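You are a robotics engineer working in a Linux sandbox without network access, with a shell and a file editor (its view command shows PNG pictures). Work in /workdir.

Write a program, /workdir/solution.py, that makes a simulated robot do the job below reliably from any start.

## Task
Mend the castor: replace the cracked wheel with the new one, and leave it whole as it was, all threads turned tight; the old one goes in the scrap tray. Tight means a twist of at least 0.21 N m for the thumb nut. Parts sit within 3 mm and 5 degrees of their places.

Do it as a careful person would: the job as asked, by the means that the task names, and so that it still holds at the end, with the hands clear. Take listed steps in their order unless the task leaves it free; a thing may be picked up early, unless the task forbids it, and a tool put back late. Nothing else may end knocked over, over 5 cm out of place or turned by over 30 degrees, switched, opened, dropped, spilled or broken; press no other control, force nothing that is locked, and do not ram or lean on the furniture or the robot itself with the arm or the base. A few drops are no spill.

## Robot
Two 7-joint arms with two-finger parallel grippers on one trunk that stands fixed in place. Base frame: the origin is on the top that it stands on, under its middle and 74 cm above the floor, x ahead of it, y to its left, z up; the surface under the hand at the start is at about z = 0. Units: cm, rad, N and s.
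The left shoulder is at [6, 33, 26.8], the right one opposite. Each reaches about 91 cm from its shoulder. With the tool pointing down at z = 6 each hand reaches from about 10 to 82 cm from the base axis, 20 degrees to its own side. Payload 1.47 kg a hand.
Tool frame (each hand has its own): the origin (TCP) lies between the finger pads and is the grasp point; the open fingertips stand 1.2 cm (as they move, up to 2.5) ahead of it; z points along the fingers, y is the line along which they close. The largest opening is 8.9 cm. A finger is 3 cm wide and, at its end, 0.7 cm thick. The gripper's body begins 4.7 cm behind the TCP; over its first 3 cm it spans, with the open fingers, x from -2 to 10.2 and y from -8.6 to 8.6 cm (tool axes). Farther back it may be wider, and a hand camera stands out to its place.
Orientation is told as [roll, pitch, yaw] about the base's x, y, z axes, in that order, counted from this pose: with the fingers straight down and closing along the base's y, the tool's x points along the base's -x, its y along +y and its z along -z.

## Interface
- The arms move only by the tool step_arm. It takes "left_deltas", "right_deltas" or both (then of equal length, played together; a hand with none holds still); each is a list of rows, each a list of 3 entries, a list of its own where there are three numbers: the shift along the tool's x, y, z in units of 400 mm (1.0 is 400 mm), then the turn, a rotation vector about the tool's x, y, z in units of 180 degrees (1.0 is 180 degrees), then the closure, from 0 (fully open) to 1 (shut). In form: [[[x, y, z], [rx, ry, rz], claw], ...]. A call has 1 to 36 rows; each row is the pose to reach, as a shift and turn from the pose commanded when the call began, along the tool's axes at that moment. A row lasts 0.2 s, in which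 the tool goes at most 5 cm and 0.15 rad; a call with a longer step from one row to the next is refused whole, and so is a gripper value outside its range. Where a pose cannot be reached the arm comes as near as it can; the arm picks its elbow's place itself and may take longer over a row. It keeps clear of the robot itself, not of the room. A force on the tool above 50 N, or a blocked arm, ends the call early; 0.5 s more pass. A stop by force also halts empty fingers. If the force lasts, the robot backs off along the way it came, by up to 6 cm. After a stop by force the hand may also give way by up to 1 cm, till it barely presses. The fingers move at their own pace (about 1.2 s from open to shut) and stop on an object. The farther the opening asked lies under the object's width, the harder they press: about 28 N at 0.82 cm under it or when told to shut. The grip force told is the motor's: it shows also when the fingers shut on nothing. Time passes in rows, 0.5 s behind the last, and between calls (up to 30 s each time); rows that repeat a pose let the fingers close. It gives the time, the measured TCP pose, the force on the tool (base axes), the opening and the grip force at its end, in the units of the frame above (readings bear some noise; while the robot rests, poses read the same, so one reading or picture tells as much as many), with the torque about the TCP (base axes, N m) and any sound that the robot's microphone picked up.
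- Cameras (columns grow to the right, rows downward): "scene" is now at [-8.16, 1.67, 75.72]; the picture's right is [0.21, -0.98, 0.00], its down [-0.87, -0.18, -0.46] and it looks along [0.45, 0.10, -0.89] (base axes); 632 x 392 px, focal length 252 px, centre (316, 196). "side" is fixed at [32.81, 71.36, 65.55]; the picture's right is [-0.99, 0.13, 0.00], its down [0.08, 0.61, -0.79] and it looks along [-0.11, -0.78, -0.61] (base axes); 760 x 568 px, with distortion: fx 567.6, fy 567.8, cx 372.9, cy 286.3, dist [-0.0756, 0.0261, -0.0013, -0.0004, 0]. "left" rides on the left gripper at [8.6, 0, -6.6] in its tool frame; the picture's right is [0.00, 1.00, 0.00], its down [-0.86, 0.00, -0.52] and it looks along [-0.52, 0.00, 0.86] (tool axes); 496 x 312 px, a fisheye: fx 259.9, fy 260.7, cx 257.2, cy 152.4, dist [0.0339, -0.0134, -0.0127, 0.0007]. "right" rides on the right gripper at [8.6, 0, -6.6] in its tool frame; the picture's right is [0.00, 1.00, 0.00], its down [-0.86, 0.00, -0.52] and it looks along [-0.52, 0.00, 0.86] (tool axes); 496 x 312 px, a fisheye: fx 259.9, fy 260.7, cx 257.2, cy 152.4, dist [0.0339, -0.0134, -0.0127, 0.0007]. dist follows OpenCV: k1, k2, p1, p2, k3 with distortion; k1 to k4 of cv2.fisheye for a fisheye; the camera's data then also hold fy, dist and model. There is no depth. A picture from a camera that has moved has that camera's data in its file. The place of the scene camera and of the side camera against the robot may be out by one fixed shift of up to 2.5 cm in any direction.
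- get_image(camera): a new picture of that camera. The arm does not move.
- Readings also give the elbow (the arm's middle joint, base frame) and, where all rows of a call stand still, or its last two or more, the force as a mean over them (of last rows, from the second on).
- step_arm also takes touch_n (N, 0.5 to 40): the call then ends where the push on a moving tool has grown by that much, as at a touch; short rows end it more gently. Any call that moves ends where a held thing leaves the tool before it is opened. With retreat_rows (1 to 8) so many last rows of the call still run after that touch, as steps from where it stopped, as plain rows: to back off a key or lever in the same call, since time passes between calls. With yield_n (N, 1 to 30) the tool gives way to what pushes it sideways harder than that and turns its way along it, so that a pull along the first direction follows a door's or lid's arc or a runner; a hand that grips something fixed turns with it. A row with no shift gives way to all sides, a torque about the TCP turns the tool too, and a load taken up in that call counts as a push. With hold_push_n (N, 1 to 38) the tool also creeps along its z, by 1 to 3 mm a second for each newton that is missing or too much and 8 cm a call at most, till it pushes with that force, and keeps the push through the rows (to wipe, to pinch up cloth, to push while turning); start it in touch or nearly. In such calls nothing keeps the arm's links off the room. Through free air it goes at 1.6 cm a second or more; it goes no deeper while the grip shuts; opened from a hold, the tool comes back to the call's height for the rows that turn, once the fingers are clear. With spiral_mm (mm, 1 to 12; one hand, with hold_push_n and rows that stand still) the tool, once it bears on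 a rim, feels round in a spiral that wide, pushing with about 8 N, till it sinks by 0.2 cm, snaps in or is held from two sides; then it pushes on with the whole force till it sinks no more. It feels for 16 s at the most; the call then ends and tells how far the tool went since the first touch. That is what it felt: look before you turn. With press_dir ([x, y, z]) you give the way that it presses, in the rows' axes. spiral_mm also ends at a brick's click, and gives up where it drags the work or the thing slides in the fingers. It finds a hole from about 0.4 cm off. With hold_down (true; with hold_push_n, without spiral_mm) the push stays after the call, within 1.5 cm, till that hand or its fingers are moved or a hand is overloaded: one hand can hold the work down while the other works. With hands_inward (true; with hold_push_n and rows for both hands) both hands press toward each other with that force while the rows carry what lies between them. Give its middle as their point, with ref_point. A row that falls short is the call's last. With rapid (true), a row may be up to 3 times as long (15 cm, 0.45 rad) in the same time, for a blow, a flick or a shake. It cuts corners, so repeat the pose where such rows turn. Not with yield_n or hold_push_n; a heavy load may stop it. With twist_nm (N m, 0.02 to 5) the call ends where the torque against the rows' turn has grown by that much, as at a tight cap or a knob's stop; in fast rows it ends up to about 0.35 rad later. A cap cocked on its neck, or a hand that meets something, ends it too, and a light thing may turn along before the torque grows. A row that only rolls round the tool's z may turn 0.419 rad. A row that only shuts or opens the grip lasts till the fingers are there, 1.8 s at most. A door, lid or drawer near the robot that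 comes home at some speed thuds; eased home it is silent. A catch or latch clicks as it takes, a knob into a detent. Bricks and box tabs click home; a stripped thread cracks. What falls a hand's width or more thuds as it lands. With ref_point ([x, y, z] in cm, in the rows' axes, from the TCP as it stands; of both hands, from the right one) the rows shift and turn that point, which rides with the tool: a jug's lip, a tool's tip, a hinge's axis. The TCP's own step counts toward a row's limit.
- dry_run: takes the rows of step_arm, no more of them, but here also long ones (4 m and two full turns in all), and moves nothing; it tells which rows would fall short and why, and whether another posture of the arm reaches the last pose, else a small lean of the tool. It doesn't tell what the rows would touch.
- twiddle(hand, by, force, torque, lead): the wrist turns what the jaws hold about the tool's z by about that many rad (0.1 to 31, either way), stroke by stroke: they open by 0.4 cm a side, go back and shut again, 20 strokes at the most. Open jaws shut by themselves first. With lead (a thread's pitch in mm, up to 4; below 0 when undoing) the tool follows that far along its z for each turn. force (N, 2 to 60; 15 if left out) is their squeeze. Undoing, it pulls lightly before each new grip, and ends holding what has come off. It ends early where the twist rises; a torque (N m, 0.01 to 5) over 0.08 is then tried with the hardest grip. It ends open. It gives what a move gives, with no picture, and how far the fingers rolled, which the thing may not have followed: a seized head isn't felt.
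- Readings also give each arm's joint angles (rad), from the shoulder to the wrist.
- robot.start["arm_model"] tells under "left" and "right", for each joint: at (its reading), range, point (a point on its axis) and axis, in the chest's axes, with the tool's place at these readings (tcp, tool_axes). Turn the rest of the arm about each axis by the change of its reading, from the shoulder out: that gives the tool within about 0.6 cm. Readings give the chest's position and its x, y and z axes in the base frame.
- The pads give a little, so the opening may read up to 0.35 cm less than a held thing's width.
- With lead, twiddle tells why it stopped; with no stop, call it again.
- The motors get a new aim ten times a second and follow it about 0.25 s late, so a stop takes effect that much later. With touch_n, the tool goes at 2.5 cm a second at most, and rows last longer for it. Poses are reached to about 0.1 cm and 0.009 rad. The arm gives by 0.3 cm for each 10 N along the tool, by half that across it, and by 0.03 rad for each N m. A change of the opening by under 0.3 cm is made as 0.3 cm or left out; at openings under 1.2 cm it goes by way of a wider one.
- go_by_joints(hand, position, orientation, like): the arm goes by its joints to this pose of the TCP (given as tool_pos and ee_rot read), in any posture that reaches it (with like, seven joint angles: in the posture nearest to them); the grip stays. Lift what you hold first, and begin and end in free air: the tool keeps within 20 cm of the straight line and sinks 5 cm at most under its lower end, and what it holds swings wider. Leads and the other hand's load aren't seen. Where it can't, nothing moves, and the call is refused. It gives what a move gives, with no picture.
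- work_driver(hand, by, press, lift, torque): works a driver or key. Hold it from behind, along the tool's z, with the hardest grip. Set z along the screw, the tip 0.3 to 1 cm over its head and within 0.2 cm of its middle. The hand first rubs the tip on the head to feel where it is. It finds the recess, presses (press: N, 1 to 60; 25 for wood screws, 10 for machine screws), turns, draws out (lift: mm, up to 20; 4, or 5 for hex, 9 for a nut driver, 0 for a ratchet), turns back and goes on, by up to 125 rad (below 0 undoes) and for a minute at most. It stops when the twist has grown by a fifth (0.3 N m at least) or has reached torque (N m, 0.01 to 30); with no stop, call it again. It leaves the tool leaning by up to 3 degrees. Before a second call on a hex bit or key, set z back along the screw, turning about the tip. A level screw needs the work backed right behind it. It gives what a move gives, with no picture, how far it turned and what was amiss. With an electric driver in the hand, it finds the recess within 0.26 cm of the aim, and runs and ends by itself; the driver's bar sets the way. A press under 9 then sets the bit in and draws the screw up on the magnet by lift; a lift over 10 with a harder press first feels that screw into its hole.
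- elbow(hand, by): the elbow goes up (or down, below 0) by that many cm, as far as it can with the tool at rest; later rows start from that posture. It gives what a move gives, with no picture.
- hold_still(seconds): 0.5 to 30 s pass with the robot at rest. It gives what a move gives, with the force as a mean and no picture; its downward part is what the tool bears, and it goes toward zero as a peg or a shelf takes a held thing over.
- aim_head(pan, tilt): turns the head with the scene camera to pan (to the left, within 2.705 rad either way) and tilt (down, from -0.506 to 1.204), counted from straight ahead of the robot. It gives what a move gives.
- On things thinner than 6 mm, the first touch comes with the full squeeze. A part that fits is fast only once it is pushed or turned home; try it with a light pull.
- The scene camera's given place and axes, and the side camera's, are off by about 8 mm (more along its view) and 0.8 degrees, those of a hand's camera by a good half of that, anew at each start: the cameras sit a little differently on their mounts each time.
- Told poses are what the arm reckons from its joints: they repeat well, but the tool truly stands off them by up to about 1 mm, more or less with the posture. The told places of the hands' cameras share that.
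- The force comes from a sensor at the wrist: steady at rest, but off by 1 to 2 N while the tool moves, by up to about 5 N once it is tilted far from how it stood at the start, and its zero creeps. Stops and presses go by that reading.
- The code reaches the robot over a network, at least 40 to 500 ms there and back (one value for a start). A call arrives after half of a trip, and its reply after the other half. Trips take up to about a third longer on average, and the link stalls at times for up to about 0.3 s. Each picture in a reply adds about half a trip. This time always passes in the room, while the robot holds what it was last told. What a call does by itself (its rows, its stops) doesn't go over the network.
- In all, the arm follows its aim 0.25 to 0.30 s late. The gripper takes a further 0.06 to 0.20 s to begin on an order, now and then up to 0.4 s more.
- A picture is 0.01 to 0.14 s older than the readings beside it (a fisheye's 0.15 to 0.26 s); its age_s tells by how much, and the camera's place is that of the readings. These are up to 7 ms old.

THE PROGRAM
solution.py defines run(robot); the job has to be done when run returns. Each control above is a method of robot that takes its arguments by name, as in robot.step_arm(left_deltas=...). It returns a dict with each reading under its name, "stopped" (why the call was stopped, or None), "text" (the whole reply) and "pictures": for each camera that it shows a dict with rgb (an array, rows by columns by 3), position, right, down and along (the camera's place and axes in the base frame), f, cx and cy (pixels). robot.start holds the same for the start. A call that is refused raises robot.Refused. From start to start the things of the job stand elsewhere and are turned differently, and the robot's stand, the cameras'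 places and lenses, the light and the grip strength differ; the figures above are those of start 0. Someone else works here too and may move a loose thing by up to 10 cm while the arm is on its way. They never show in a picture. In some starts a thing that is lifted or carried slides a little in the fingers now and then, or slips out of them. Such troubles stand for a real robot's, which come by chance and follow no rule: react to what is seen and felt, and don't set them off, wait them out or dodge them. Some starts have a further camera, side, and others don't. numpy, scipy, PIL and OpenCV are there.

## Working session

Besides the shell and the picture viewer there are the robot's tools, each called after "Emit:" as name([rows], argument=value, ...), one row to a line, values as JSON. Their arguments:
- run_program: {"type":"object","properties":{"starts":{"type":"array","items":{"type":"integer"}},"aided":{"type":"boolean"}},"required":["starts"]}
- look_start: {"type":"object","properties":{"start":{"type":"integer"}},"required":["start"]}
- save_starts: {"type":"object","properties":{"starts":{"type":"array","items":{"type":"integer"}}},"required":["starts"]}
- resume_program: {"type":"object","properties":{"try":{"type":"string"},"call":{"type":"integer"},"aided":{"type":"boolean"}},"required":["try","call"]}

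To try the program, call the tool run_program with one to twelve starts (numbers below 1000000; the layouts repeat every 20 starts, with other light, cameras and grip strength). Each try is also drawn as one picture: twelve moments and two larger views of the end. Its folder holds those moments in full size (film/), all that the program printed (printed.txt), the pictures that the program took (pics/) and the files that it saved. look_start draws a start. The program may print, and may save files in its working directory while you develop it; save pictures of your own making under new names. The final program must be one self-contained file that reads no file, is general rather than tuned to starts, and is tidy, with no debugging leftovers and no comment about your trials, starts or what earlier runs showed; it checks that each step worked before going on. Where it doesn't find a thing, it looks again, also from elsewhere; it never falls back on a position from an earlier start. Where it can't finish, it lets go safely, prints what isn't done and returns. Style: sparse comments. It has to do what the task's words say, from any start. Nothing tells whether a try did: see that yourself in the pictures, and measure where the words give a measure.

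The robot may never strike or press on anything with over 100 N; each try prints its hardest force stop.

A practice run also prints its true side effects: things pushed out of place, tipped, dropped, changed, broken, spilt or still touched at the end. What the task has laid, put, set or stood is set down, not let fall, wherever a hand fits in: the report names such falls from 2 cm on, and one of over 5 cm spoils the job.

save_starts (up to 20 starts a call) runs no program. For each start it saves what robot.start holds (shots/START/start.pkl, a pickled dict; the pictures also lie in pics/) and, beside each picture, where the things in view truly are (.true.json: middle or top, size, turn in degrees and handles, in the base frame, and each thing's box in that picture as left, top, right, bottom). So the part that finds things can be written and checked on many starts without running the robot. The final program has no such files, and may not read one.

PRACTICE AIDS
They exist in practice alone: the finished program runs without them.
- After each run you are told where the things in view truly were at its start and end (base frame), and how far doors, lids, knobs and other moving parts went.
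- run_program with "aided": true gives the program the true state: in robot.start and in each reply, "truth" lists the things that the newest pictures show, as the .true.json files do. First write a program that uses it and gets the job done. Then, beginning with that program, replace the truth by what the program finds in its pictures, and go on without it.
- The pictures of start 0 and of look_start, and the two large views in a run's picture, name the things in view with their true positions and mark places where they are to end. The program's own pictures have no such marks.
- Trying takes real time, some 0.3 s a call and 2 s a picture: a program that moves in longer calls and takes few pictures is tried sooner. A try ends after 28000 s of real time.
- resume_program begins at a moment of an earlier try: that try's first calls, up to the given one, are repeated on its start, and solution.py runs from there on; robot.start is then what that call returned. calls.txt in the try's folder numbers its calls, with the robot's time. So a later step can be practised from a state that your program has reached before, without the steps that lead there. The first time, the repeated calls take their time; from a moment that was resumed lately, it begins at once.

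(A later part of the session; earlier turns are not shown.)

Emit:
run_program(starts=[336,337,338,339,340,341,342,343,344,345,346,347])

```text
start 336: the program ran to its end; ended at 713 s after 326 calls; force stops 0; side effects: none; picture: runs/056_start336/film.png
truly, at the start (base frame, cm): new wheel middle [28.8, -25.8, 1.8], turned -156.0 degrees; thread guard middle [27.9, 0.1, 9.6], turned -90.0 degrees; thumb nut middle [27.9, 0.1, 10.9], turned -90.0 degrees; axle cap middle [27.9, 0.1, 12.8], turned -90.0 degrees; cracked wheel middle [27.9, 0.1, 7.2], turned -90.0 degrees; castor scrap top [27.9, 30.1, 0.4], turned -90.0 degrees; leaflet middle [54.2, -11.7, 13.3], turned -90.0 degrees; scrap tray middle [27.9, 30.1, 2.0], turned -90.0 degrees
truly, at the end (base frame, cm): new wheel middle [27.9, 0.1, 7.2], turned -145.0 degrees; thread guard middle [27.9, 0.2, 9.6], turned -147.0 degrees; thumb nut middle [27.9, 0.1, 10.9], turned -66.0 degrees; axle cap middle [27.9, 0.1, 12.8], turned -146.0 degrees; cracked wheel middle [28.0, 30.0, 2.2], turned -98.0 degrees; castor scrap top [27.9, 30.1, 0.4], turned -90.0 degrees; leaflet middle [54.2, -11.7, 13.3], turned -90.0 degrees; scrap tray middle [27.9, 30.1, 2.0], turned -90.0 degrees
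The castor is mended.

start 337: the program ran to its end; ended at 651 s after 333 calls; force stops 0; side effects: none; picture: runs/056_start337/film.png
truly, at the start (base frame, cm): new wheel middle [27.7, -23.5, 1.8], turned -149.0 degrees; thread guard middle [32.9, 0.1, 9.6], turned -90.0 degrees; thumb nut middle [32.9, 0.1, 10.9], turned -90.0 degrees; axle cap middle [32.9, 0.1, 12.8], turned -90.0 degrees; cracked wheel middle [32.9, 0.1, 7.2], turned -90.0 degrees; castor scrap top [32.9, 30.1, 0.4], turned -90.0 degrees; scrap tray middle [32.9, 30.1, 2.0], turned -90.0 degrees; leaflet middle [58.0, -17.0, 13.3], turned -89.0 degrees
truly, at the end (base frame, cm): new wheel middle [32.9, 0.2, 7.2], turned 172.0 degrees; thread guard middle [32.9, 0.1, 9.6], turned 169.0 degrees; thumb nut middle [32.9, 0.1, 10.9], turned -75.0 degrees; axle cap middle [32.9, 0.1, 12.8], turned -89.0 degrees; cracked wheel middle [33.1, 30.0, 2.2], turned -90.0 degrees; leaflet middle [58.0, -17.0, 13.3], turned -89.0 degrees; scrap tray middle [32.9, 30.1, 2.0], turned -90.0 degrees
The castor is mended.

start 338: the program ran to its end; ended at 632 s after 346 calls; force stops 0; side effects: none; picture: runs/056_start338/film.png
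truly, at the start (base frame, cm): new wheel middle [32.2, -25.8, 1.8], turned -115.0 degrees; thread guard middle [27.9, -9.9, 9.6], turned -90.0 degrees; thumb nut middle [27.9, -9.9, 10.9], turned -90.0 degrees; axle cap middle [27.9, -9.9, 12.8], turned -90.0 degrees; cracked wheel middle [27.9, -9.9, 7.2], turned -90.0 degrees; castor scrap top [27.9, 20.1, 0.4], turned -90.0 degrees; leaflet middle [52.5, -16.5, 13.3], turned -92.0 degrees; scrap tray middle [27.9, 20.1, 2.0], turned -90.0 degrees
truly, at the end (base frame, cm): new wheel middle [27.9, -9.9, 7.2], turned -126.0 degrees; thread guard middle [28.0, -9.9, 9.6], turned 168.0 degrees; thumb nut middle [27.9, -9.9, 10.9], turned -174.0 degrees; axle cap middle [27.9, -9.9, 12.8], turned 172.0 degrees; cracked wheel middle [28.1, 20.0, 2.2], turned -91.0 degrees; castor scrap top [27.9, 20.1, 0.4], turned -90.0 degrees; leaflet middle [52.5, -16.5, 13.3], turned -92.0 degrees; scrap tray middle [27.9, 20.1, 2.0], turned -90.0 degrees
The castor is mended.

start 339: the program ran to its end; ended at 716 s after 409 calls; force stops 0; side effects: none; picture: runs/056_start339/film.png
truly, at the start (base frame, cm): new wheel middle [28.4, -5.8, 1.8], turned -103.0 degrees; thread guard middle [22.9, 10.1, 9.6], turned -90.0 degrees; thumb nut middle [22.9, 10.1, 10.9], turned -90.0 degrees; axle cap middle [22.9, 10.1, 12.8], turned -90.0 degrees; cracked wheel middle [22.9, 10.1, 7.2], turned -90.0 degrees; castor scrap top [22.9, 40.1, 0.4], turned -90.0 degrees; leaflet middle [49.4, -2.5, 13.3], turned -84.0 degrees; scrap tray middle [22.9, 40.1, 2.0], turned -90.0 degrees
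truly, at the end (base frame, cm): new wheel middle [22.9, 10.2, 7.2], turned -98.0 degrees; thread guard middle [22.9, 10.1, 9.6], turned 173.0 degrees; thumb nut middle [22.9, 10.1, 10.9], turned -5.0 degrees; axle cap middle [22.9, 10.1, 12.8], turned -111.0 degrees; cracked wheel middle [22.8, 40.2, 2.2], turned -110.0 degrees; castor scrap top [23.0, 40.2, 0.4], turned -90.0 degrees; leaflet middle [49.4, -2.5, 13.3], turned -84.0 degrees; scrap tray middle [23.0, 40.2, 2.0], turned -90.0 degrees
Trying again: the cracked wheel left the fingers.
Trying again: the guard left the fingers.
The castor is mended.

start 340: the program ran to its end; ended at 672 s after 318 calls; force stops 0; side effects: none; picture: runs/056_start340/film.png
truly, at the start (base frame, cm): new wheel middle [30.7, -20.9, 1.8], turned 149.0 degrees; thread guard middle [32.9, -4.9, 9.6], turned -90.0 degrees; thumb nut middle [32.9, -4.9, 10.9], turned -90.0 degrees; axle cap middle [32.9, -4.9, 12.8], turned -90.0 degrees; cracked wheel middle [32.9, -4.9, 7.2], turned -90.0 degrees; castor scrap top [32.9, 25.1, 0.4], turned -90.0 degrees; leaflet middle [55.0, -25.1, 13.3], turned -80.0 degrees; scrap tray middle [32.9, 25.1, 2.0], turned -90.0 degrees
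truly, at the end (base frame, cm): new wheel middle [32.9, -4.9, 7.2], turned 105.0 degrees; thread guard middle [32.9, -4.9, 9.6], turned 170.0 degrees; thumb nut middle [32.9, -4.9, 10.9], turned -77.0 degrees; axle cap middle [32.9, -4.9, 12.8], turned -179.0 degrees; cracked wheel middle [32.8, 24.7, 2.2], turned -86.0 degrees; castor scrap top [32.9, 25.1, 0.4], turned -90.0 degrees; leaflet middle [55.0, -25.1, 13.3], turned -80.0 degrees; scrap tray middle [32.9, 25.1, 2.0], turned -90.0 degrees
The castor is mended.

start 341: the program ran to its end; ended at 653 s after 372 calls; force stops 0; side effects: none; picture: runs/056_start341/film.png
truly, at the start (base frame, cm): new wheel middle [42.8, -22.9, 1.8], turned -162.0 degrees; thread guard middle [32.9, -4.9, 9.6], turned -90.0 degrees; thumb nut middle [32.9, -4.9, 10.9], turned -90.0 degrees; axle cap middle [32.9, -4.9, 12.8], turned -90.0 degrees; cracked wheel middle [32.9, -4.9, 7.2], turned -90.0 degrees; castor scrap top [32.9, 25.1, 0.4], turned -90.0 degrees; leaflet middle [62.4, -17.5, 13.3], turned -90.0 degrees; scrap tray middle [32.9, 25.1, 2.0], turned -90.0 degrees
truly, at the end (base frame, cm): new wheel middle [32.9, -4.9, 7.2], turned -149.0 degrees; thread guard middle [32.9, -4.9, 9.6], turned -134.0 degrees; thumb nut middle [32.9, -4.9, 10.9], turned -23.0 degrees; axle cap middle [32.9, -4.9, 12.8], turned -78.0 degrees; cracked wheel middle [32.8, 24.8, 2.2], turned -86.0 degrees; castor scrap top [32.9, 25.1, 0.4], turned -90.0 degrees; leaflet middle [62.4, -17.5, 13.3], turned -90.0 degrees; scrap tray middle [32.9, 25.1, 2.0], turned -90.0 degrees
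Trying again: the nut left the fingers.
The castor is mended.

start 342: the program ran to its end; ended at 884 s after 461 calls; force stops 0; side effects: none; picture: runs/056_start342/film.png
truly, at the start (base frame, cm): new wheel middle [33.2, -20.5, 1.8], turned -167.0 degrees; thread guard middle [27.9, -4.9, 9.6], turned -90.0 degrees; thumb nut middle [27.9, -4.9, 10.9], turned -90.0 degrees; axle cap middle [27.9, -4.9, 12.8], turned -90.0 degrees; cracked wheel middle [27.9, -4.9, 7.2], turned -90.0 degrees; castor scrap top [27.9, 25.1, 0.4], turned -90.0 degrees; scrap tray middle [27.9, 25.1, 2.0], turned -90.0 degrees; leaflet middle [56.4, -15.3, 13.3], turned -96.0 degrees
truly, at the end (base frame, cm): new wheel middle [27.9, -4.9, 7.2], turned -159.0 degrees; thread guard middle [27.9, -4.9, 9.6], turned -137.0 degrees; thumb nut middle [27.9, -4.9, 10.9], turned -33.0 degrees; axle cap middle [27.9, -4.9, 12.8], turned -134.0 degrees; cracked wheel middle [28.0, 25.3, 2.2], turned -106.0 degrees; castor scrap top [27.9, 25.1, 0.4], turned -90.0 degrees; leaflet middle [56.4, -15.3, 13.3], turned -96.0 degrees; scrap tray middle [27.9, 25.1, 2.0], turned -90.0 degrees
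Trying again: the new wheel left the fingers.
Trying again: the cap is not as it was left.
The castor is mended.

start 343: the program ran to its end; ended at 687 s after 380 calls; force stops 0; side effects: none; picture: runs/056_start343/film.png
truly, at the start (base frame, cm): new wheel middle [31.2, -38.5, 1.8], turned -40.0 degrees; thread guard middle [32.9, -4.9, 9.6], turned -90.0 degrees; thumb nut middle [32.9, -4.9, 10.9], turned -90.0 degrees; axle cap middle [32.9, -4.9, 12.8], turned -90.0 degrees; cracked wheel middle [32.9, -4.9, 7.2], turned -90.0 degrees; castor scrap top [32.9, 25.1, 0.4], turned -90.0 degrees; leaflet middle [55.2, -29.2, 13.3], turned -90.0 degrees; scrap tray middle [32.9, 25.1, 2.0], turned -90.0 degrees
truly, at the end (base frame, cm): new wheel middle [32.8, -4.9, 7.2], turned -159.0 degrees; thread guard middle [32.9, -4.8, 9.6], turned 169.0 degrees; thumb nut middle [32.9, -4.9, 10.9], turned -88.0 degrees; axle cap middle [32.9, -4.9, 12.8], turned -139.0 degrees; cracked wheel middle [33.2, 24.8, 2.2], turned -85.0 degrees; castor scrap top [32.9, 25.1, 0.4], turned -90.0 degrees; leaflet middle [55.2, -29.2, 13.3], turned -90.0 degrees; scrap tray middle [32.9, 25.1, 2.0], turned -90.0 degrees
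Trying again: the new wheel needs a fresh grip.
Trying again: the cap is not as it was left.
The castor is mended.

start 344: the program ran to its end; ended at 671 s after 362 calls; force stops 0; side effects: none; picture: runs/056_start344/film.png
truly, at the start (base frame, cm): new wheel middle [32.3, -22.6, 1.8], turned -144.0 degrees; thread guard middle [32.9, 10.1, 9.6], turned -90.0 degrees; thumb nut middle [32.9, 10.1, 10.9], turned -90.0 degrees; axle cap middle [32.9, 10.1, 12.8], turned -90.0 degrees; cracked wheel middle [32.9, 10.1, 7.2], turned -90.0 degrees; castor scrap top [32.9, 40.1, 0.4], turned -90.0 degrees; leaflet middle [59.3, -2.3, 13.3], turned -82.0 degrees; scrap tray middle [32.9, 40.1, 2.0], turned -90.0 degrees
truly, at the end (base frame, cm): new wheel middle [32.8, 10.1, 7.2], turned 163.0 degrees; thread guard middle [32.9, 10.1, 9.6], turned 157.0 degrees; thumb nut middle [32.9, 10.1, 10.9], turned -154.0 degrees; axle cap middle [32.9, 10.1, 12.8], turned -127.0 degrees; cracked wheel middle [33.0, 40.0, 2.2], turned -88.0 degrees; castor scrap top [32.9, 40.1, 0.4], turned -90.0 degrees; leaflet middle [59.3, -2.3, 13.3], turned -82.0 degrees; scrap tray middle [32.9, 40.1, 2.0], turned -90.0 degrees
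Trying again: the cracked wheel left the fingers.
The castor is mended.

start 345: the program ran to its end; ended at 753 s after 367 calls; force stops 0; side effects: none; picture: runs/056_start345/film.png
truly, at the start (base frame, cm): new wheel middle [11.9, -14.4, 1.8], turned 117.0 degrees; thread guard middle [27.9, -4.9, 9.6], turned -90.0 degrees; thumb nut middle [27.9, -4.9, 10.9], turned -90.0 degrees; axle cap middle [27.9, -4.9, 12.8], turned -90.0 degrees; cracked wheel middle [27.9, -4.9, 7.2], turned -90.0 degrees; castor scrap top [27.9, 25.1, 0.4], turned -90.0 degrees; leaflet middle [50.2, -23.0, 13.3], turned -92.0 degrees; scrap tray middle [27.9, 25.1, 2.0], turned -90.0 degrees
truly, at the end (base frame, cm): new wheel middle [27.9, -4.9, 7.2], turned 113.0 degrees; thread guard middle [27.9, -5.0, 9.6], turned -120.0 degrees; thumb nut middle [27.9, -4.9, 10.9], turned -89.0 degrees; axle cap middle [27.9, -4.9, 12.8], turned 52.0 degrees; cracked wheel middle [28.4, 24.8, 2.2], turned -83.0 degrees; castor scrap top [27.9, 25.1, 0.4], turned -90.0 degrees; leaflet middle [50.2, -23.0, 13.3], turned -92.0 degrees; scrap tray middle [27.9, 25.1, 2.0], turned -90.0 degrees
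Trying again: the new wheel needs a fresh grip.
Trying again: the cap is not as it was left.
The castor is mended.

start 346: the program ran to its end; ended at 783 s after 466 calls; force stops 0; side effects: none; picture: runs/056_start346/film.png
truly, at the start (base frame, cm): new wheel middle [36.8, -16.4, 1.8], turned -138.0 degrees; thread guard middle [32.9, 5.1, 9.6], turned -90.0 degrees; thumb nut middle [32.9, 5.1, 10.9], turned -90.0 degrees; axle cap middle [32.9, 5.1, 12.8], turned -90.0 degrees; cracked wheel middle [32.9, 5.1, 7.2], turned -90.0 degrees; castor scrap top [32.9, 35.1, 0.4], turned -90.0 degrees; scrap tray middle [32.9, 35.1, 2.0], turned -90.0 degrees; leaflet middle [63.3, -12.1, 13.3], turned -90.0 degrees
truly, at the end (base frame, cm): new wheel middle [32.9, 5.1, 7.2], turned -131.0 degrees; thread guard middle [33.0, 5.1, 9.6], turned -153.0 degrees; thumb nut middle [32.9, 5.1, 10.9], turned -121.0 degrees; axle cap middle [32.9, 5.1, 12.8], turned -70.0 degrees; cracked wheel middle [32.9, 34.8, 2.2], turned -85.0 degrees; leaflet middle [63.3, -12.1, 13.3], turned -90.0 degrees; scrap tray middle [32.9, 35.1, 2.0], turned -90.0 degrees
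Trying again: the guard left the fingers.
Trying again: the nut left the fingers.
Trying again: the nut left the fingers.
The castor is mended.

start 347: the program ran to its end; ended at 749 s after 349 calls; force stops 0; side effects: none; picture: runs/056_start347/film.png
truly, at the start (base frame, cm): new wheel middle [16.1, -6.6, 1.8], turned 82.0 degrees; thread guard middle [27.9, 5.1, 9.6], turned -90.0 degrees; thumb nut middle [27.9, 5.1, 10.9], turned -90.0 degrees; axle cap middle [27.9, 5.1, 12.8], turned -90.0 degrees; cracked wheel middle [27.9, 5.1, 7.2], turned -90.0 degrees; castor scrap top [27.9, 35.1, 0.4], turned -90.0 degrees; leaflet middle [51.1, -5.3, 13.3], turned -90.0 degrees; scrap tray middle [27.9, 35.1, 2.0], turned -90.0 degrees
truly, at the end (base frame, cm): new wheel middle [27.9, 5.2, 7.2], turned -63.0 degrees; thread guard middle [27.9, 5.2, 9.6], turned 158.0 degrees; thumb nut middle [27.9, 5.1, 10.9], turned -95.0 degrees; axle cap middle [27.9, 5.1, 12.8], turned -132.0 degrees; cracked wheel middle [28.0, 35.2, 2.2], turned -55.0 degrees; castor scrap top [27.9, 35.1, 0.4], turned -90.0 degrees; leaflet middle [51.1, -5.3, 13.3], turned -90.0 degrees; scrap tray middle [27.9, 35.1, 2.0], turned -90.0 degrees
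Trying again: the new wheel needs a fresh grip.
The castor is mended.
```

```bash
cd /workdir; ls runs/056_start346 runs/056_start346/film; ls runs/056_start346/pics | wc -l; head -c 600 runs/056_start346/calls.txt; echo; grep -n "twist_nm" runs/056_start346/calls.txt | tail -3 | cut -c1-250; grep -n get_image runs/056_start346/calls.txt | tail -12 | cut -c1-100
```

```text
runs/056_start346:
calls.txt
film
film.png
pics
printed.txt
solution.py

runs/056_start346/film:
00_0s.png
01_42s.png
02_66s.png
03_102s.png
04_141s.png
05_175s.png
06_248s.png
07_308s.png
08_433s.png
09_601s.png
10_667s.png
11_783s.png
118
1 1.3 s go_by_joints
2 2.6 s go_by_joints
3 4.6 s go_by_joints
4 9.9 s step_arm
5 10.7 s step_arm
6 11.5 s step_arm
7 12.6 s go_by_joints
8 16.5 s step_arm
9 16.6 s get_image
10 19.3 s step_arm
11 19.4 s get_image
12 22.3 s step_arm
13 22.4 s get_image
14 27.4 s step_arm
15 27.6 s get_image
16 29.4 s step_arm
17 31.3 s step_arm
18 31.4 s get_image
19 34.8 s step_arm
20 34.9 s get_image
21 38.4 s step_arm
22 38.5 s get_image
23 42.0 s step_arm
24 42.1 s get_image
25 45.6 s step_arm
26 45.7 s get_image
27 49.6 s step_arm
28 49.7 s get_image
29 54.6 s step_arm
30 56.5 s step_arm
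31 57.9 s step_ar
316:316 529.2 s get_image
319:319 532.8 s get_image
322:322 535.8 s get_image
325:325 539.5 s get_image
328:328 543.1 s get_image
331:331 546.8 s get_image
334:334 549.4 s get_image
337:337 553.0 s get_image
340:340 556.7 s get_image
343:343 560.4 s get_image
347:347 566.6 s get_image
428:428 730.5 s get_image
```

View /workdir/runs/056_start346/film.png

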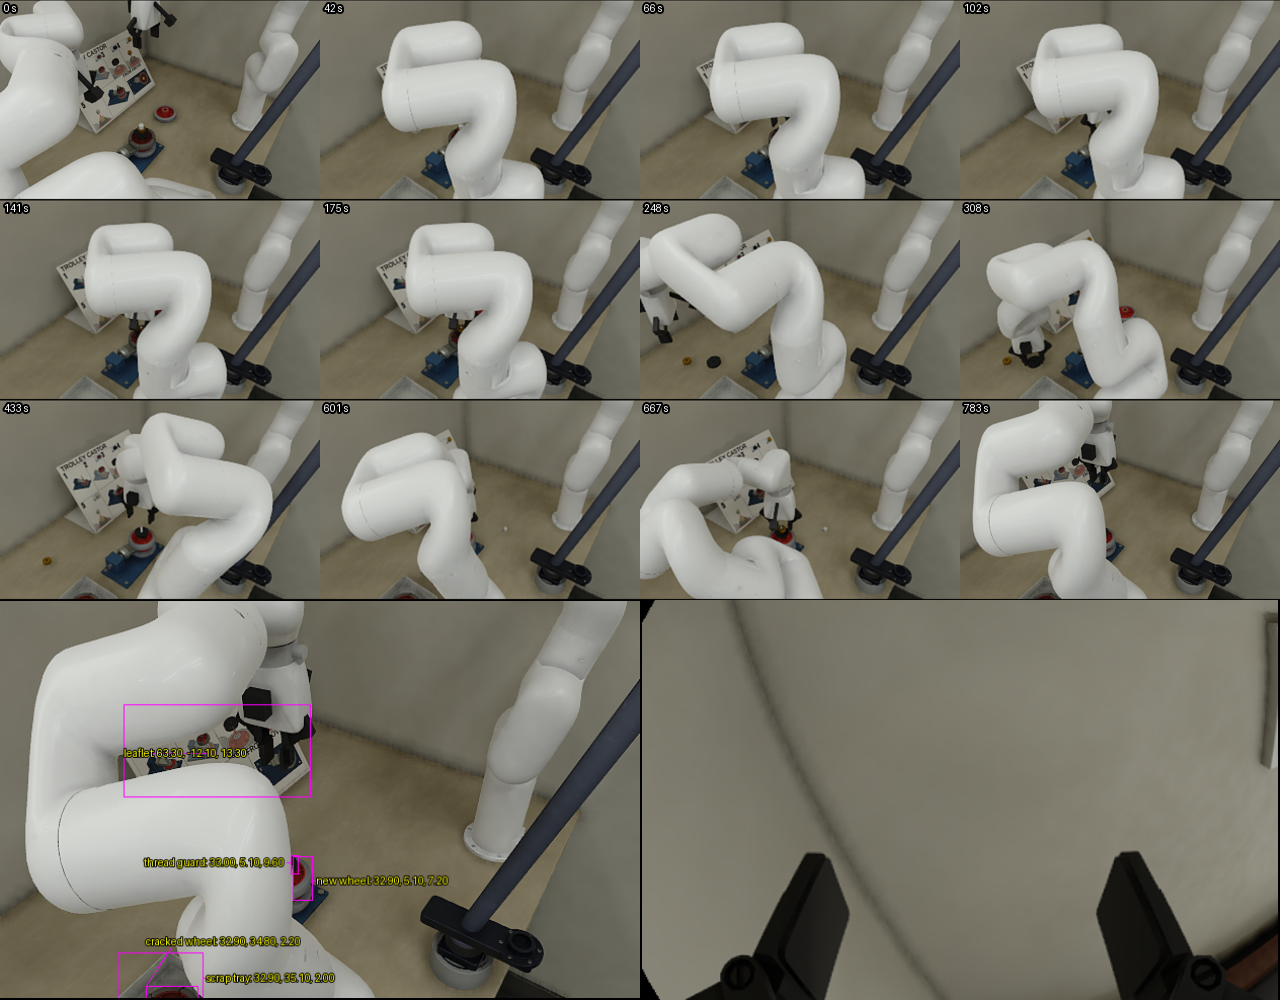

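```bash
cd /workdir; python3 - <<'E'
import glob,cv2,numpy as np
rows=[]
for d in sorted(glob.glob('runs/056_start*')):
    P=sorted(p for p in glob.glob(d+'/pics/*left.png'))
    ims=[cv2.imread(p)[40:260,150:370] for p in P[-2:]]
    im=np.vstack(ims); cv2.putText(im,d[-3:],(5,20),0,0.7,(255,255,255),2); rows.append(im)
cv2.imwrite('/tmp/m.png',np.vstack([np.hstack(rows[:6]),np.hstack(rows[6:])]))
E
```

```text
(no output)
```

View /tmp/m.png

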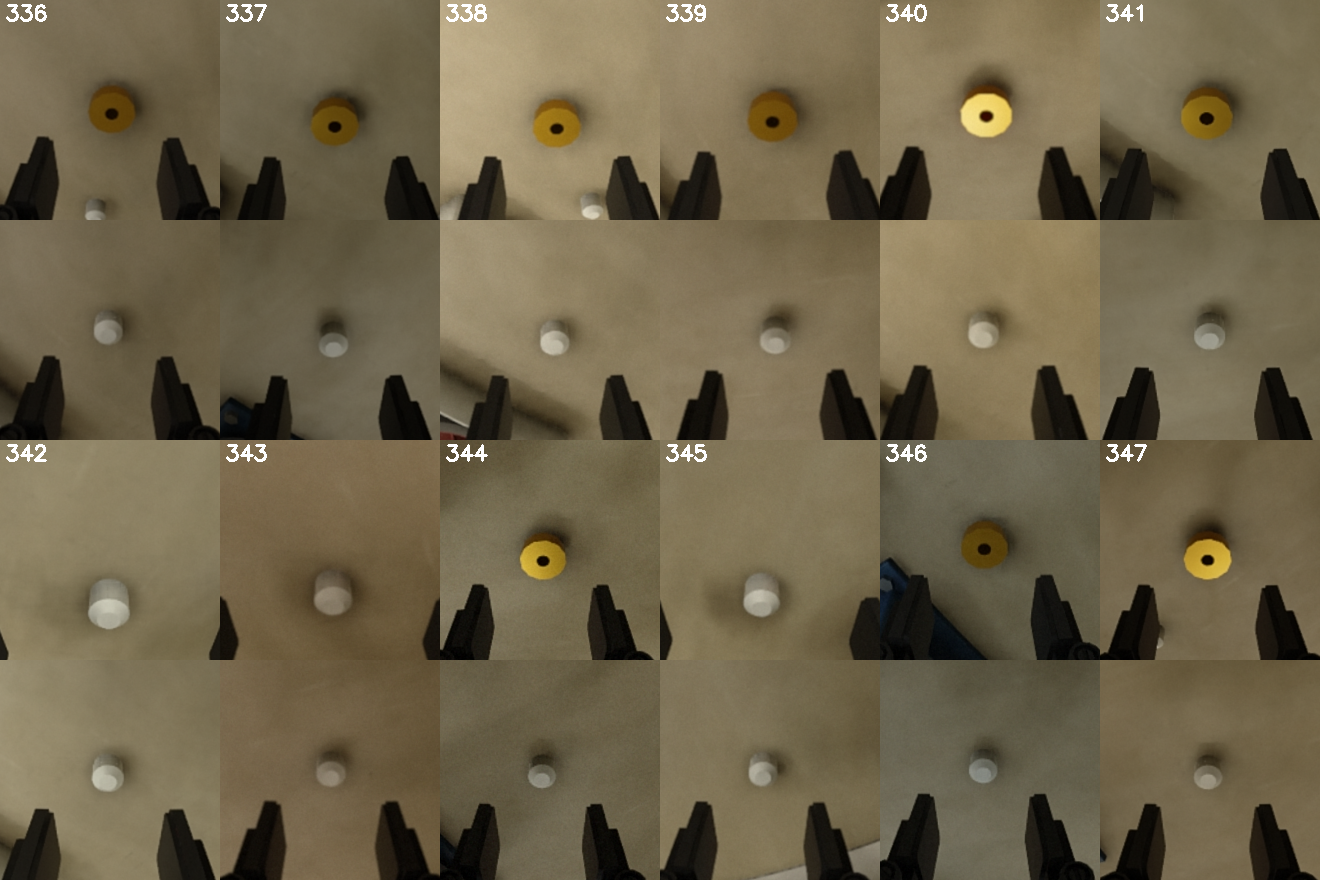

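Emit:
run_program(starts=[348,349,350,351,352,353,354,355,359,361,362,364])

```text
start 348: the program ran to its end; ended at 601 s after 326 calls; force stops 0; side effects: none; picture: runs/057_start348/film.png
truly, at the start (base frame, cm): new wheel middle [30.6, -24.9, 1.8], turned 114.0 degrees; thread guard middle [32.9, -4.9, 9.6], turned -90.0 degrees; thumb nut middle [32.9, -4.9, 10.9], turned -90.0 degrees; axle cap middle [32.9, -4.9, 12.8], turned -90.0 degrees; cracked wheel middle [32.9, -4.9, 7.2], turned -90.0 degrees; castor scrap top [32.9, 25.1, 0.4], turned -90.0 degrees; leaflet middle [58.7, -6.4, 13.3], turned -88.0 degrees; scrap tray middle [32.9, 25.1, 2.0], turned -90.0 degrees
truly, at the end (base frame, cm): new wheel middle [32.8, -4.9, 7.2], turned 81.0 degrees; thread guard middle [32.9, -4.9, 9.6], turned 169.0 degrees; thumb nut middle [32.9, -4.9, 10.9], turned -108.0 degrees; axle cap middle [32.9, -4.9, 12.8], turned -122.0 degrees; cracked wheel middle [32.9, 24.9, 2.2], turned -86.0 degrees; castor scrap top [32.9, 25.2, 0.4], turned -90.0 degrees; leaflet middle [58.7, -6.4, 13.3], turned -88.0 degrees; scrap tray middle [32.9, 25.2, 2.0], turned -90.0 degrees
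The castor is mended.

start 349: the program ran to its end; ended at 715 s after 412 calls; force stops 0; side effects: none; picture: runs/057_start349/film.png
truly, at the start (base frame, cm): new wheel middle [29.8, -26.0, 1.8], turned 66.0 degrees; thread guard middle [32.9, -4.9, 9.6], turned -90.0 degrees; thumb nut middle [32.9, -4.9, 10.9], turned -90.0 degrees; axle cap middle [32.9, -4.9, 12.8], turned -90.0 degrees; cracked wheel middle [32.9, -4.9, 7.2], turned -90.0 degrees; castor scrap top [32.9, 25.1, 0.4], turned -90.0 degrees; leaflet middle [59.3, -23.3, 13.3], turned -101.0 degrees; scrap tray middle [32.9, 25.1, 2.0], turned -90.0 degrees
truly, at the end (base frame, cm): new wheel middle [32.8, -4.9, 7.2], turned 81.0 degrees; thread guard middle [32.9, -4.9, 9.6], turned -158.0 degrees; thumb nut middle [32.9, -4.9, 10.9], turned 71.0 degrees; axle cap middle [32.9, -4.9, 12.8], turned -124.0 degrees; cracked wheel middle [32.8, 24.9, 2.2], turned -91.0 degrees; castor scrap top [32.9, 25.1, 0.4], turned -90.0 degrees; leaflet middle [59.3, -23.3, 13.3], turned -101.0 degrees; scrap tray middle [32.9, 25.1, 2.0], turned -90.0 degrees
Trying again: the cracked wheel left the fingers.
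Trying again: the nut is not as it was left.
The castor is mended.

start 350: the program ran to its end; ended at 860 s after 411 calls; force stops 0; side effects: none; picture: runs/057_start350/film.png
truly, at the start (base frame, cm): new wheel middle [32.4, -10.3, 1.8], turned 144.0 degrees; thread guard middle [27.9, 5.1, 9.6], turned -90.0 degrees; thumb nut middle [27.9, 5.1, 10.9], turned -90.0 degrees; axle cap middle [27.9, 5.1, 12.8], turned -90.0 degrees; cracked wheel middle [27.9, 5.1, 7.2], turned -90.0 degrees; castor scrap top [27.9, 35.1, 0.4], turned -90.0 degrees; leaflet middle [53.2, -7.7, 13.3], turned -86.0 degrees; scrap tray middle [27.9, 35.1, 2.0], turned -90.0 degrees
truly, at the end (base frame, cm): new wheel middle [27.9, 5.1, 7.2], turned 125.0 degrees; thread guard middle [27.9, 5.1, 9.6], turned 157.0 degrees; thumb nut middle [27.9, 5.1, 10.9], turned -162.0 degrees; axle cap middle [27.9, 5.1, 12.8], turned -124.0 degrees; cracked wheel middle [28.1, 34.8, 2.2], turned -67.0 degrees; leaflet middle [53.2, -7.7, 13.3], turned -86.0 degrees; scrap tray middle [27.9, 35.1, 2.0], turned -90.0 degrees
Trying again: the new wheel left the fingers.
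The castor is mended.

start 351: the program ran to its end; ended at 775 s after 325 calls; force stops 0; side effects: none; picture: runs/057_start351/film.png
truly, at the start (base frame, cm): new wheel middle [21.4, -26.8, 1.8], turned 51.0 degrees; thread guard middle [27.9, -9.9, 9.6], turned -90.0 degrees; thumb nut middle [27.9, -9.9, 10.9], turned -90.0 degrees; axle cap middle [27.9, -9.9, 12.8], turned -90.0 degrees; cracked wheel middle [27.9, -9.9, 7.2], turned -90.0 degrees; castor scrap top [27.9, 20.1, 0.4], turned -90.0 degrees; leaflet middle [55.5, -27.0, 13.3], turned -91.0 degrees; scrap tray middle [27.9, 20.1, 2.0], turned -90.0 degrees
truly, at the end (base frame, cm): new wheel middle [27.8, -9.9, 7.2], turned -15.0 degrees; thread guard middle [27.8, -9.9, 9.6], turned -145.0 degrees; thumb nut middle [27.9, -9.9, 10.9], turned -108.0 degrees; axle cap middle [27.9, -9.9, 12.8], turned -123.0 degrees; cracked wheel middle [28.1, 19.7, 2.2], turned -89.0 degrees; castor scrap top [28.0, 20.1, 0.4], turned -90.0 degrees; leaflet middle [55.5, -27.0, 13.3], turned -91.0 degrees; scrap tray middle [28.0, 20.1, 2.0], turned -90.0 degrees
The castor is mended.

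start 352: the program ran to its end; ended at 809 s after 412 calls; force stops 0; side effects: none; picture: runs/057_start352/film.png
truly, at the start (base frame, cm): new wheel middle [28.1, -27.6, 1.8], turned 8.0 degrees; thread guard middle [22.9, -4.9, 9.6], turned -90.0 degrees; thumb nut middle [22.9, -4.9, 10.9], turned -90.0 degrees; axle cap middle [22.9, -4.9, 12.8], turned -90.0 degrees; cracked wheel middle [22.9, -4.9, 7.2], turned -90.0 degrees; castor scrap top [22.9, 25.1, 0.4], turned -90.0 degrees; leaflet middle [52.2, -21.2, 13.3], turned -94.0 degrees; scrap tray middle [22.9, 25.1, 2.0], turned -90.0 degrees
truly, at the end (base frame, cm): new wheel middle [22.9, -4.9, 7.2], turned 49.0 degrees; thread guard middle [22.9, -4.9, 9.6], turned -99.0 degrees; thumb nut middle [22.9, -4.9, 10.9], turned -7.0 degrees; axle cap middle [22.9, -4.9, 12.8], turned -92.0 degrees; cracked wheel middle [22.8, 25.1, 2.2], turned -93.0 degrees; castor scrap top [22.9, 25.1, 0.4], turned -90.0 degrees; leaflet middle [52.2, -21.2, 13.3], turned -94.0 degrees; scrap tray middle [22.9, 25.1, 2.0], turned -90.0 degrees
Trying again: the guard is not as it was left.
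Trying again: the guard needs a fresh grip.
The castor is mended.

start 353: the program ran to its end; ended at 636 s after 304 calls; force stops 0; side effects: none; picture: runs/057_start353/film.png
truly, at the start (base frame, cm): new wheel middle [37.4, -20.1, 1.8], turned -107.0 degrees; thread guard middle [32.9, -4.9, 9.6], turned -90.0 degrees; thumb nut middle [32.9, -4.9, 10.9], turned -90.0 degrees; axle cap middle [32.9, -4.9, 12.8], turned -90.0 degrees; cracked wheel middle [32.9, -4.9, 7.2], turned -90.0 degrees; castor scrap top [32.9, 25.1, 0.4], turned -90.0 degrees; leaflet middle [60.9, -20.4, 13.3], turned -88.0 degrees; scrap tray middle [32.9, 25.1, 2.0], turned -90.0 degrees
truly, at the end (base frame, cm): new wheel middle [32.9, -4.8, 7.2], turned -104.0 degrees; thread guard middle [32.9, -4.9, 9.6], turned -143.0 degrees; thumb nut middle [32.9, -4.9, 10.9], turned -45.0 degrees; axle cap middle [32.9, -4.9, 12.8], turned -123.0 degrees; cracked wheel middle [32.9, 25.2, 2.2], turned -85.0 degrees; castor scrap top [32.9, 25.1, 0.4], turned -90.0 degrees; leaflet middle [60.9, -20.4, 13.3], turned -88.0 degrees; scrap tray middle [32.9, 25.1, 2.0], turned -90.0 degrees
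The castor is mended.

start 354: the program ran to its end; ended at 635 s after 360 calls; force stops 0; side effects: none; picture: runs/057_start354/film.png
truly, at the start (base frame, cm): new wheel middle [13.1, -17.5, 1.8], turned 173.0 degrees; thread guard middle [32.9, 5.1, 9.6], turned -90.0 degrees; thumb nut middle [32.9, 5.1, 10.9], turned -90.0 degrees; axle cap middle [32.9, 5.1, 12.8], turned -90.0 degrees; cracked wheel middle [32.9, 5.1, 7.2], turned -90.0 degrees; castor scrap top [32.9, 35.1, 0.4], turned -90.0 degrees; leaflet middle [53.8, -0.2, 13.3], turned -91.0 degrees; scrap tray middle [32.9, 35.1, 2.0], turned -90.0 degrees
truly, at the end (base frame, cm): new wheel middle [32.9, 5.1, 7.2], turned 76.0 degrees; thread guard middle [32.9, 5.1, 9.6], turned -145.0 degrees; thumb nut middle [32.9, 5.1, 10.9], turned -135.0 degrees; axle cap middle [32.9, 5.1, 12.8], turned -148.0 degrees; cracked wheel middle [32.7, 34.7, 2.2], turned -74.0 degrees; castor scrap top [32.9, 35.1, 0.4], turned -90.0 degrees; leaflet middle [53.8, -0.2, 13.3], turned -91.0 degrees; scrap tray middle [32.9, 35.1, 2.0], turned -90.0 degrees
Trying again: the new wheel needs a fresh grip.
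The castor is mended.

start 355: the program ran to its end; ended at 593 s after 309 calls; force stops 0; side effects: none; picture: runs/057_start355/film.png
truly, at the start (base frame, cm): new wheel middle [20.7, -32.1, 1.8], turned 143.0 degrees; thread guard middle [27.9, 0.1, 9.6], turned -90.0 degrees; thumb nut middle [27.9, 0.1, 10.9], turned -90.0 degrees; axle cap middle [27.9, 0.1, 12.8], turned -90.0 degrees; cracked wheel middle [27.9, 0.1, 7.2], turned -90.0 degrees; castor scrap top [27.9, 30.1, 0.4], turned -90.0 degrees; leaflet middle [55.7, -6.0, 13.3], turned -88.0 degrees; scrap tray middle [27.9, 30.1, 2.0], turned -90.0 degrees
truly, at the end (base frame, cm): new wheel middle [27.8, 0.1, 7.2], turned 73.0 degrees; thread guard middle [27.9, 0.2, 9.6], turned -79.0 degrees; thumb nut middle [27.9, 0.1, 10.9], turned -52.0 degrees; axle cap middle [27.9, 0.1, 12.8], turned -79.0 degrees; cracked wheel middle [27.9, 30.0, 2.2], turned -98.0 degrees; castor scrap top [28.0, 30.1, 0.4], turned -90.0 degrees; leaflet middle [55.7, -6.0, 13.3], turned -88.0 degrees; scrap tray middle [28.0, 30.1, 2.0], turned -90.0 degrees
The castor is mended.

start 359: the program ran to its end; ended at 643 s after 339 calls; force stops 0; side effects: none; picture: runs/057_start359/film.png
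truly, at the start (base frame, cm): new wheel middle [28.4, -5.8, 1.8], turned -103.0 degrees; thread guard middle [22.9, 10.1, 9.6], turned -90.0 degrees; thumb nut middle [22.9, 10.1, 10.9], turned -90.0 degrees; axle cap middle [22.9, 10.1, 12.8], turned -90.0 degrees; cracked wheel middle [22.9, 10.1, 7.2], turned -90.0 degrees; castor scrap top [22.9, 40.1, 0.4], turned -90.0 degrees; leaflet middle [49.4, -2.5, 13.3], turned -84.0 degrees; scrap tray middle [22.9, 40.1, 2.0], turned -90.0 degrees
truly, at the end (base frame, cm): new wheel middle [22.9, 10.1, 7.2], turned -64.0 degrees; thread guard middle [22.9, 10.1, 9.6], turned -168.0 degrees; thumb nut middle [22.9, 10.1, 10.9], turned 69.0 degrees; axle cap middle [22.9, 10.1, 12.8], turned -168.0 degrees; cracked wheel middle [22.9, 40.0, 2.2], turned -93.0 degrees; castor scrap top [22.9, 40.1, 0.4], turned -90.0 degrees; leaflet middle [49.4, -2.5, 13.3], turned -84.0 degrees; scrap tray middle [22.9, 40.1, 2.0], turned -90.0 degrees
The castor is mended.

start 361: the program ran to its end; ended at 716 s after 323 calls; force stops 0; side effects: none; picture: runs/057_start361/film.png
truly, at the start (base frame, cm): new wheel middle [42.8, -23.0, 1.8], turned -162.0 degrees; thread guard middle [32.9, -4.9, 9.6], turned -90.0 degrees; thumb nut middle [32.9, -4.9, 10.9], turned -90.0 degrees; axle cap middle [32.9, -4.9, 12.8], turned -90.0 degrees; cracked wheel middle [32.9, -4.9, 7.2], turned -90.0 degrees; castor scrap top [32.9, 25.1, 0.4], turned -90.0 degrees; scrap tray middle [32.9, 25.1, 2.0], turned -90.0 degrees; leaflet middle [62.4, -17.5, 13.3], turned -90.0 degrees
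truly, at the end (base frame, cm): new wheel middle [33.0, -4.9, 7.2], turned -103.0 degrees; thread guard middle [32.9, -4.9, 9.6], turned -134.0 degrees; thumb nut middle [32.9, -4.9, 10.9], turned -50.0 degrees; axle cap middle [32.9, -4.9, 12.8], turned -78.0 degrees; cracked wheel middle [32.7, 24.8, 2.2], turned -86.0 degrees; castor scrap top [32.9, 25.1, 0.4], turned -90.0 degrees; leaflet middle [62.4, -17.5, 13.3], turned -90.0 degrees; scrap tray middle [32.9, 25.1, 2.0], turned -90.0 degrees
The castor is mended.

start 362: the program ran to its end; ended at 968 s after 548 calls; force stops 0; side effects: none; picture: runs/057_start362/film.png
truly, at the start (base frame, cm): new wheel middle [33.2, -20.5, 1.8], turned -167.0 degrees; thread guard middle [27.9, -4.9, 9.6], turned -90.0 degrees; thumb nut middle [27.9, -4.9, 10.9], turned -90.0 degrees; axle cap middle [27.9, -4.9, 12.8], turned -90.0 degrees; cracked wheel middle [27.9, -4.9, 7.2], turned -90.0 degrees; castor scrap top [27.9, 25.1, 0.4], turned -90.0 degrees; leaflet middle [56.4, -15.3, 13.3], turned -96.0 degrees; scrap tray middle [27.9, 25.1, 2.0], turned -90.0 degrees
truly, at the end (base frame, cm): new wheel middle [27.8, -4.9, 7.2], turned -155.0 degrees; thread guard middle [27.9, -4.9, 9.6], turned -104.0 degrees; thumb nut middle [27.9, -4.9, 10.9], turned 20.0 degrees; axle cap middle [27.9, -4.9, 12.8], turned -134.0 degrees; cracked wheel middle [28.2, 24.7, 2.2], turned -107.0 degrees; castor scrap top [27.9, 25.1, 0.4], turned -90.0 degrees; leaflet middle [56.4, -15.3, 13.3], turned -96.0 degrees; scrap tray middle [27.9, 25.1, 2.0], turned -90.0 degrees
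Trying again: the nut left the fingers.
Trying again: the new wheel is not as it was left.
Trying again: the guard left the fingers.
The castor is mended.

start 364: the program ran to its end; ended at 624 s after 349 calls; force stops 0; side effects: none; picture: runs/057_start364/film.png
truly, at the start (base frame, cm): new wheel middle [32.2, -22.6, 1.8], turned -144.0 degrees; thread guard middle [32.9, 10.1, 9.6], turned -90.0 degrees; thumb nut middle [32.9, 10.1, 10.9], turned -90.0 degrees; axle cap middle [32.9, 10.1, 12.8], turned -90.0 degrees; cracked wheel middle [32.9, 10.1, 7.2], turned -90.0 degrees; castor scrap top [32.9, 40.1, 0.4], turned -90.0 degrees; leaflet middle [59.3, -2.4, 13.3], turned -82.0 degrees; folded yellow t-shirt middle [26.0, 91.1, 5.2], turned -90.0 degrees; folded yellow t-shirt middle [26.1, 90.6, 3.1], turned -89.0 degrees; folded yellow t-shirt middle [25.9, 91.3, 1.0], turned -91.0 degrees
truly, at the end (base frame, cm): new wheel middle [32.8, 10.1, 7.2], turned 171.0 degrees; thread guard middle [32.9, 10.0, 9.6], turned 158.0 degrees; thumb nut middle [32.9, 10.1, 10.9], turned -129.0 degrees; axle cap middle [32.9, 10.1, 12.8], turned -147.0 degrees; cracked wheel middle [33.2, 39.5, 2.2], turned -81.0 degrees; castor scrap top [32.9, 40.1, 0.4], turned -90.0 degrees; leaflet middle [59.3, -2.4, 13.3], turned -82.0 degrees; scrap tray middle [32.9, 40.1, 2.0], turned -90.0 degrees
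The castor is mended.
```

```bash
cd /workdir; cmp solution.py /tmp/final056.py && cmp solution.py runs/057_start364/solution.py && echo same; echo slips $(cat runs/05[67]_*/printed.txt | grep -c "left the fingers") in $(grep -l "left the fingers" runs/05[67]_*/printed.txt | wc -l); echo moved $(cat runs/05[67]_*/printed.txt | grep -c "not as it was") in $(grep -l "not as it was" runs/05[67]_*/printed.txt | wc -l); echo fresh $(cat runs/05[67]_*/printed.txt | grep -c "fresh grip") in $(grep -l "fresh grip" runs/05[67]_*/printed.txt | wc -l); grep -c mended runs/05[67]_*/printed.txt | grep -c ":1"; grep -n "#" solution.py | cut -c1-150; python3 - <<'E'
import glob,cv2,numpy as np
ims=[]
for d in sorted(glob.glob('runs/057_start*')):
    im=cv2.imread(d+'/film.png')[600:1000,:640]; im=cv2.resize(im,(480,300),interpolation=cv2.INTER_AREA); cv2.putText(im,d[-3:],(5,20),0,0.7,(255,0,0),2); ims.append(im)
cv2.imwrite('/tmp/m.png',np.vstack([np.hstack(ims[k:k+3]) for k in range(0,12,3)]))
rows=[]
for s in (349,362):
    P=sorted(glob.glob(f'runs/057_start{s}/pics/*left.png')); rows.append(np.hstack([cv2.imread(p)[40:260,150:370] for p in P[-4:]]))
cv2.imwrite('/tmp/m2.png',np.vstack(rows))
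E
```

```text
same
slips 12 in 8
moved 6 in 6
fresh 5 in 5
24
18:    width: float         # between the fingers
19:    opening: float       # of the fingers on their way to it
20:    grip: float          # TCP height over its underside
21:    seat: float          # height of its underside on the axle
22:    lands: float         # the same where it comes to rest when slid on
23:    offset: float = 0.0  # of the TCP from its axis
31:UPTURNED = replace(OLD_WHEEL, width=8.3, opening=8.87, grip=2.9, offset=4.4)  # held across a chord of its tyre
310:# Tones are log(red/green), log(blue/green) and log(green), less those of the table.
464:        biases = grid((0, 0), 3, 1).reshape(-1, 1, 1, 2)  # of the camera's aim, the same in all views
597:# Rings as (radius, height about the middle, weight of red on it), for the hub's side and the underside.
600:# The size of a pixel in a sketch, the profile as (radius, height about the middle) from the underside up, and the rests.
759:    # Moving
812:    # Looking
907:    # Taking up and setting down
1003:    # Getting back a part that has fallen or been moved
1146:    # Taking apart
1285:    # Putting together
1298:            if arm.pos[2] < goal - 0.5:  # the fingers have slid down over it
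```

View /tmp/m.png

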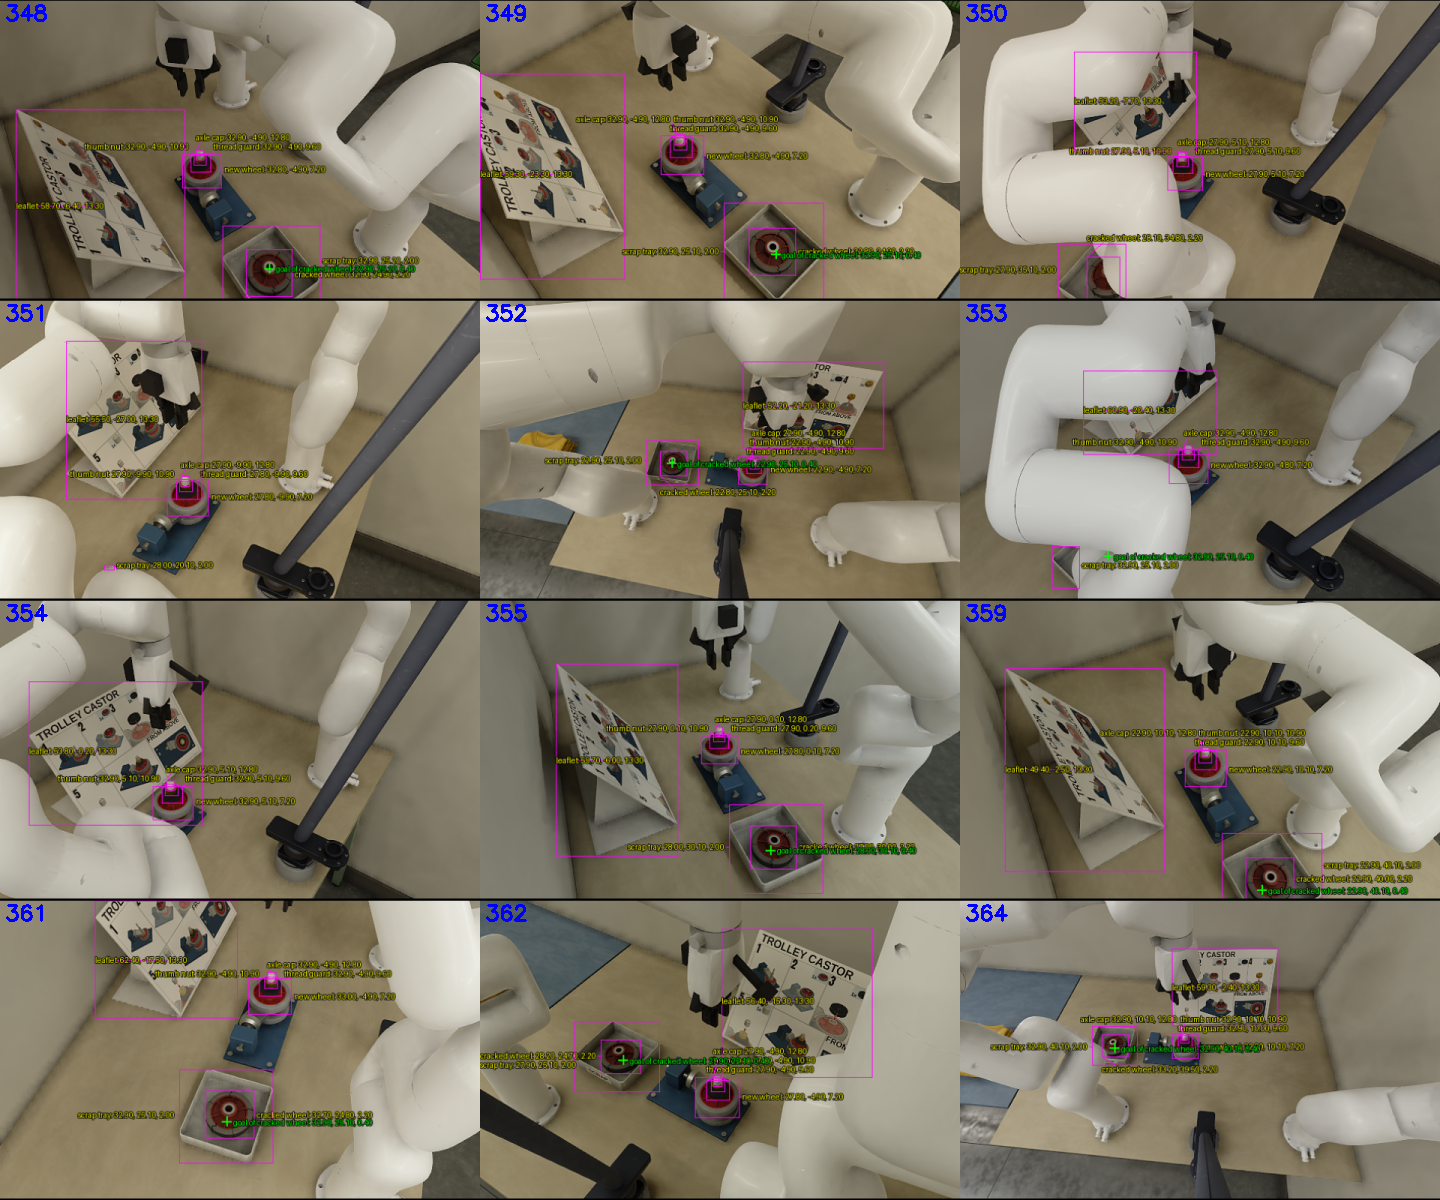

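View /tmp/m2.png

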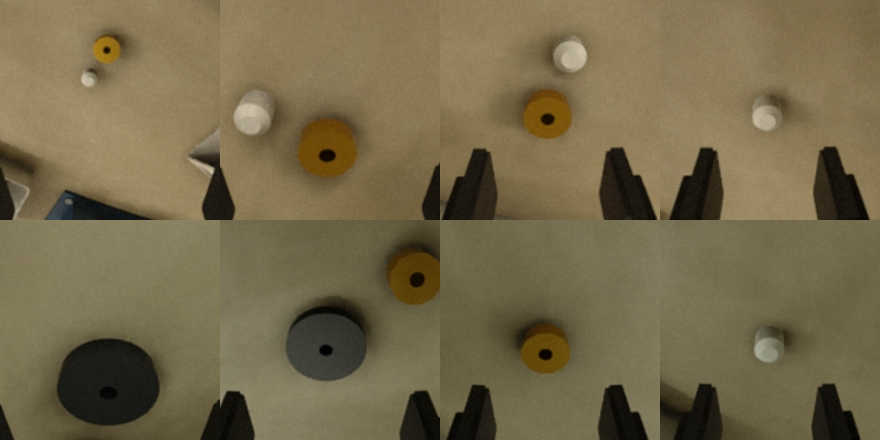

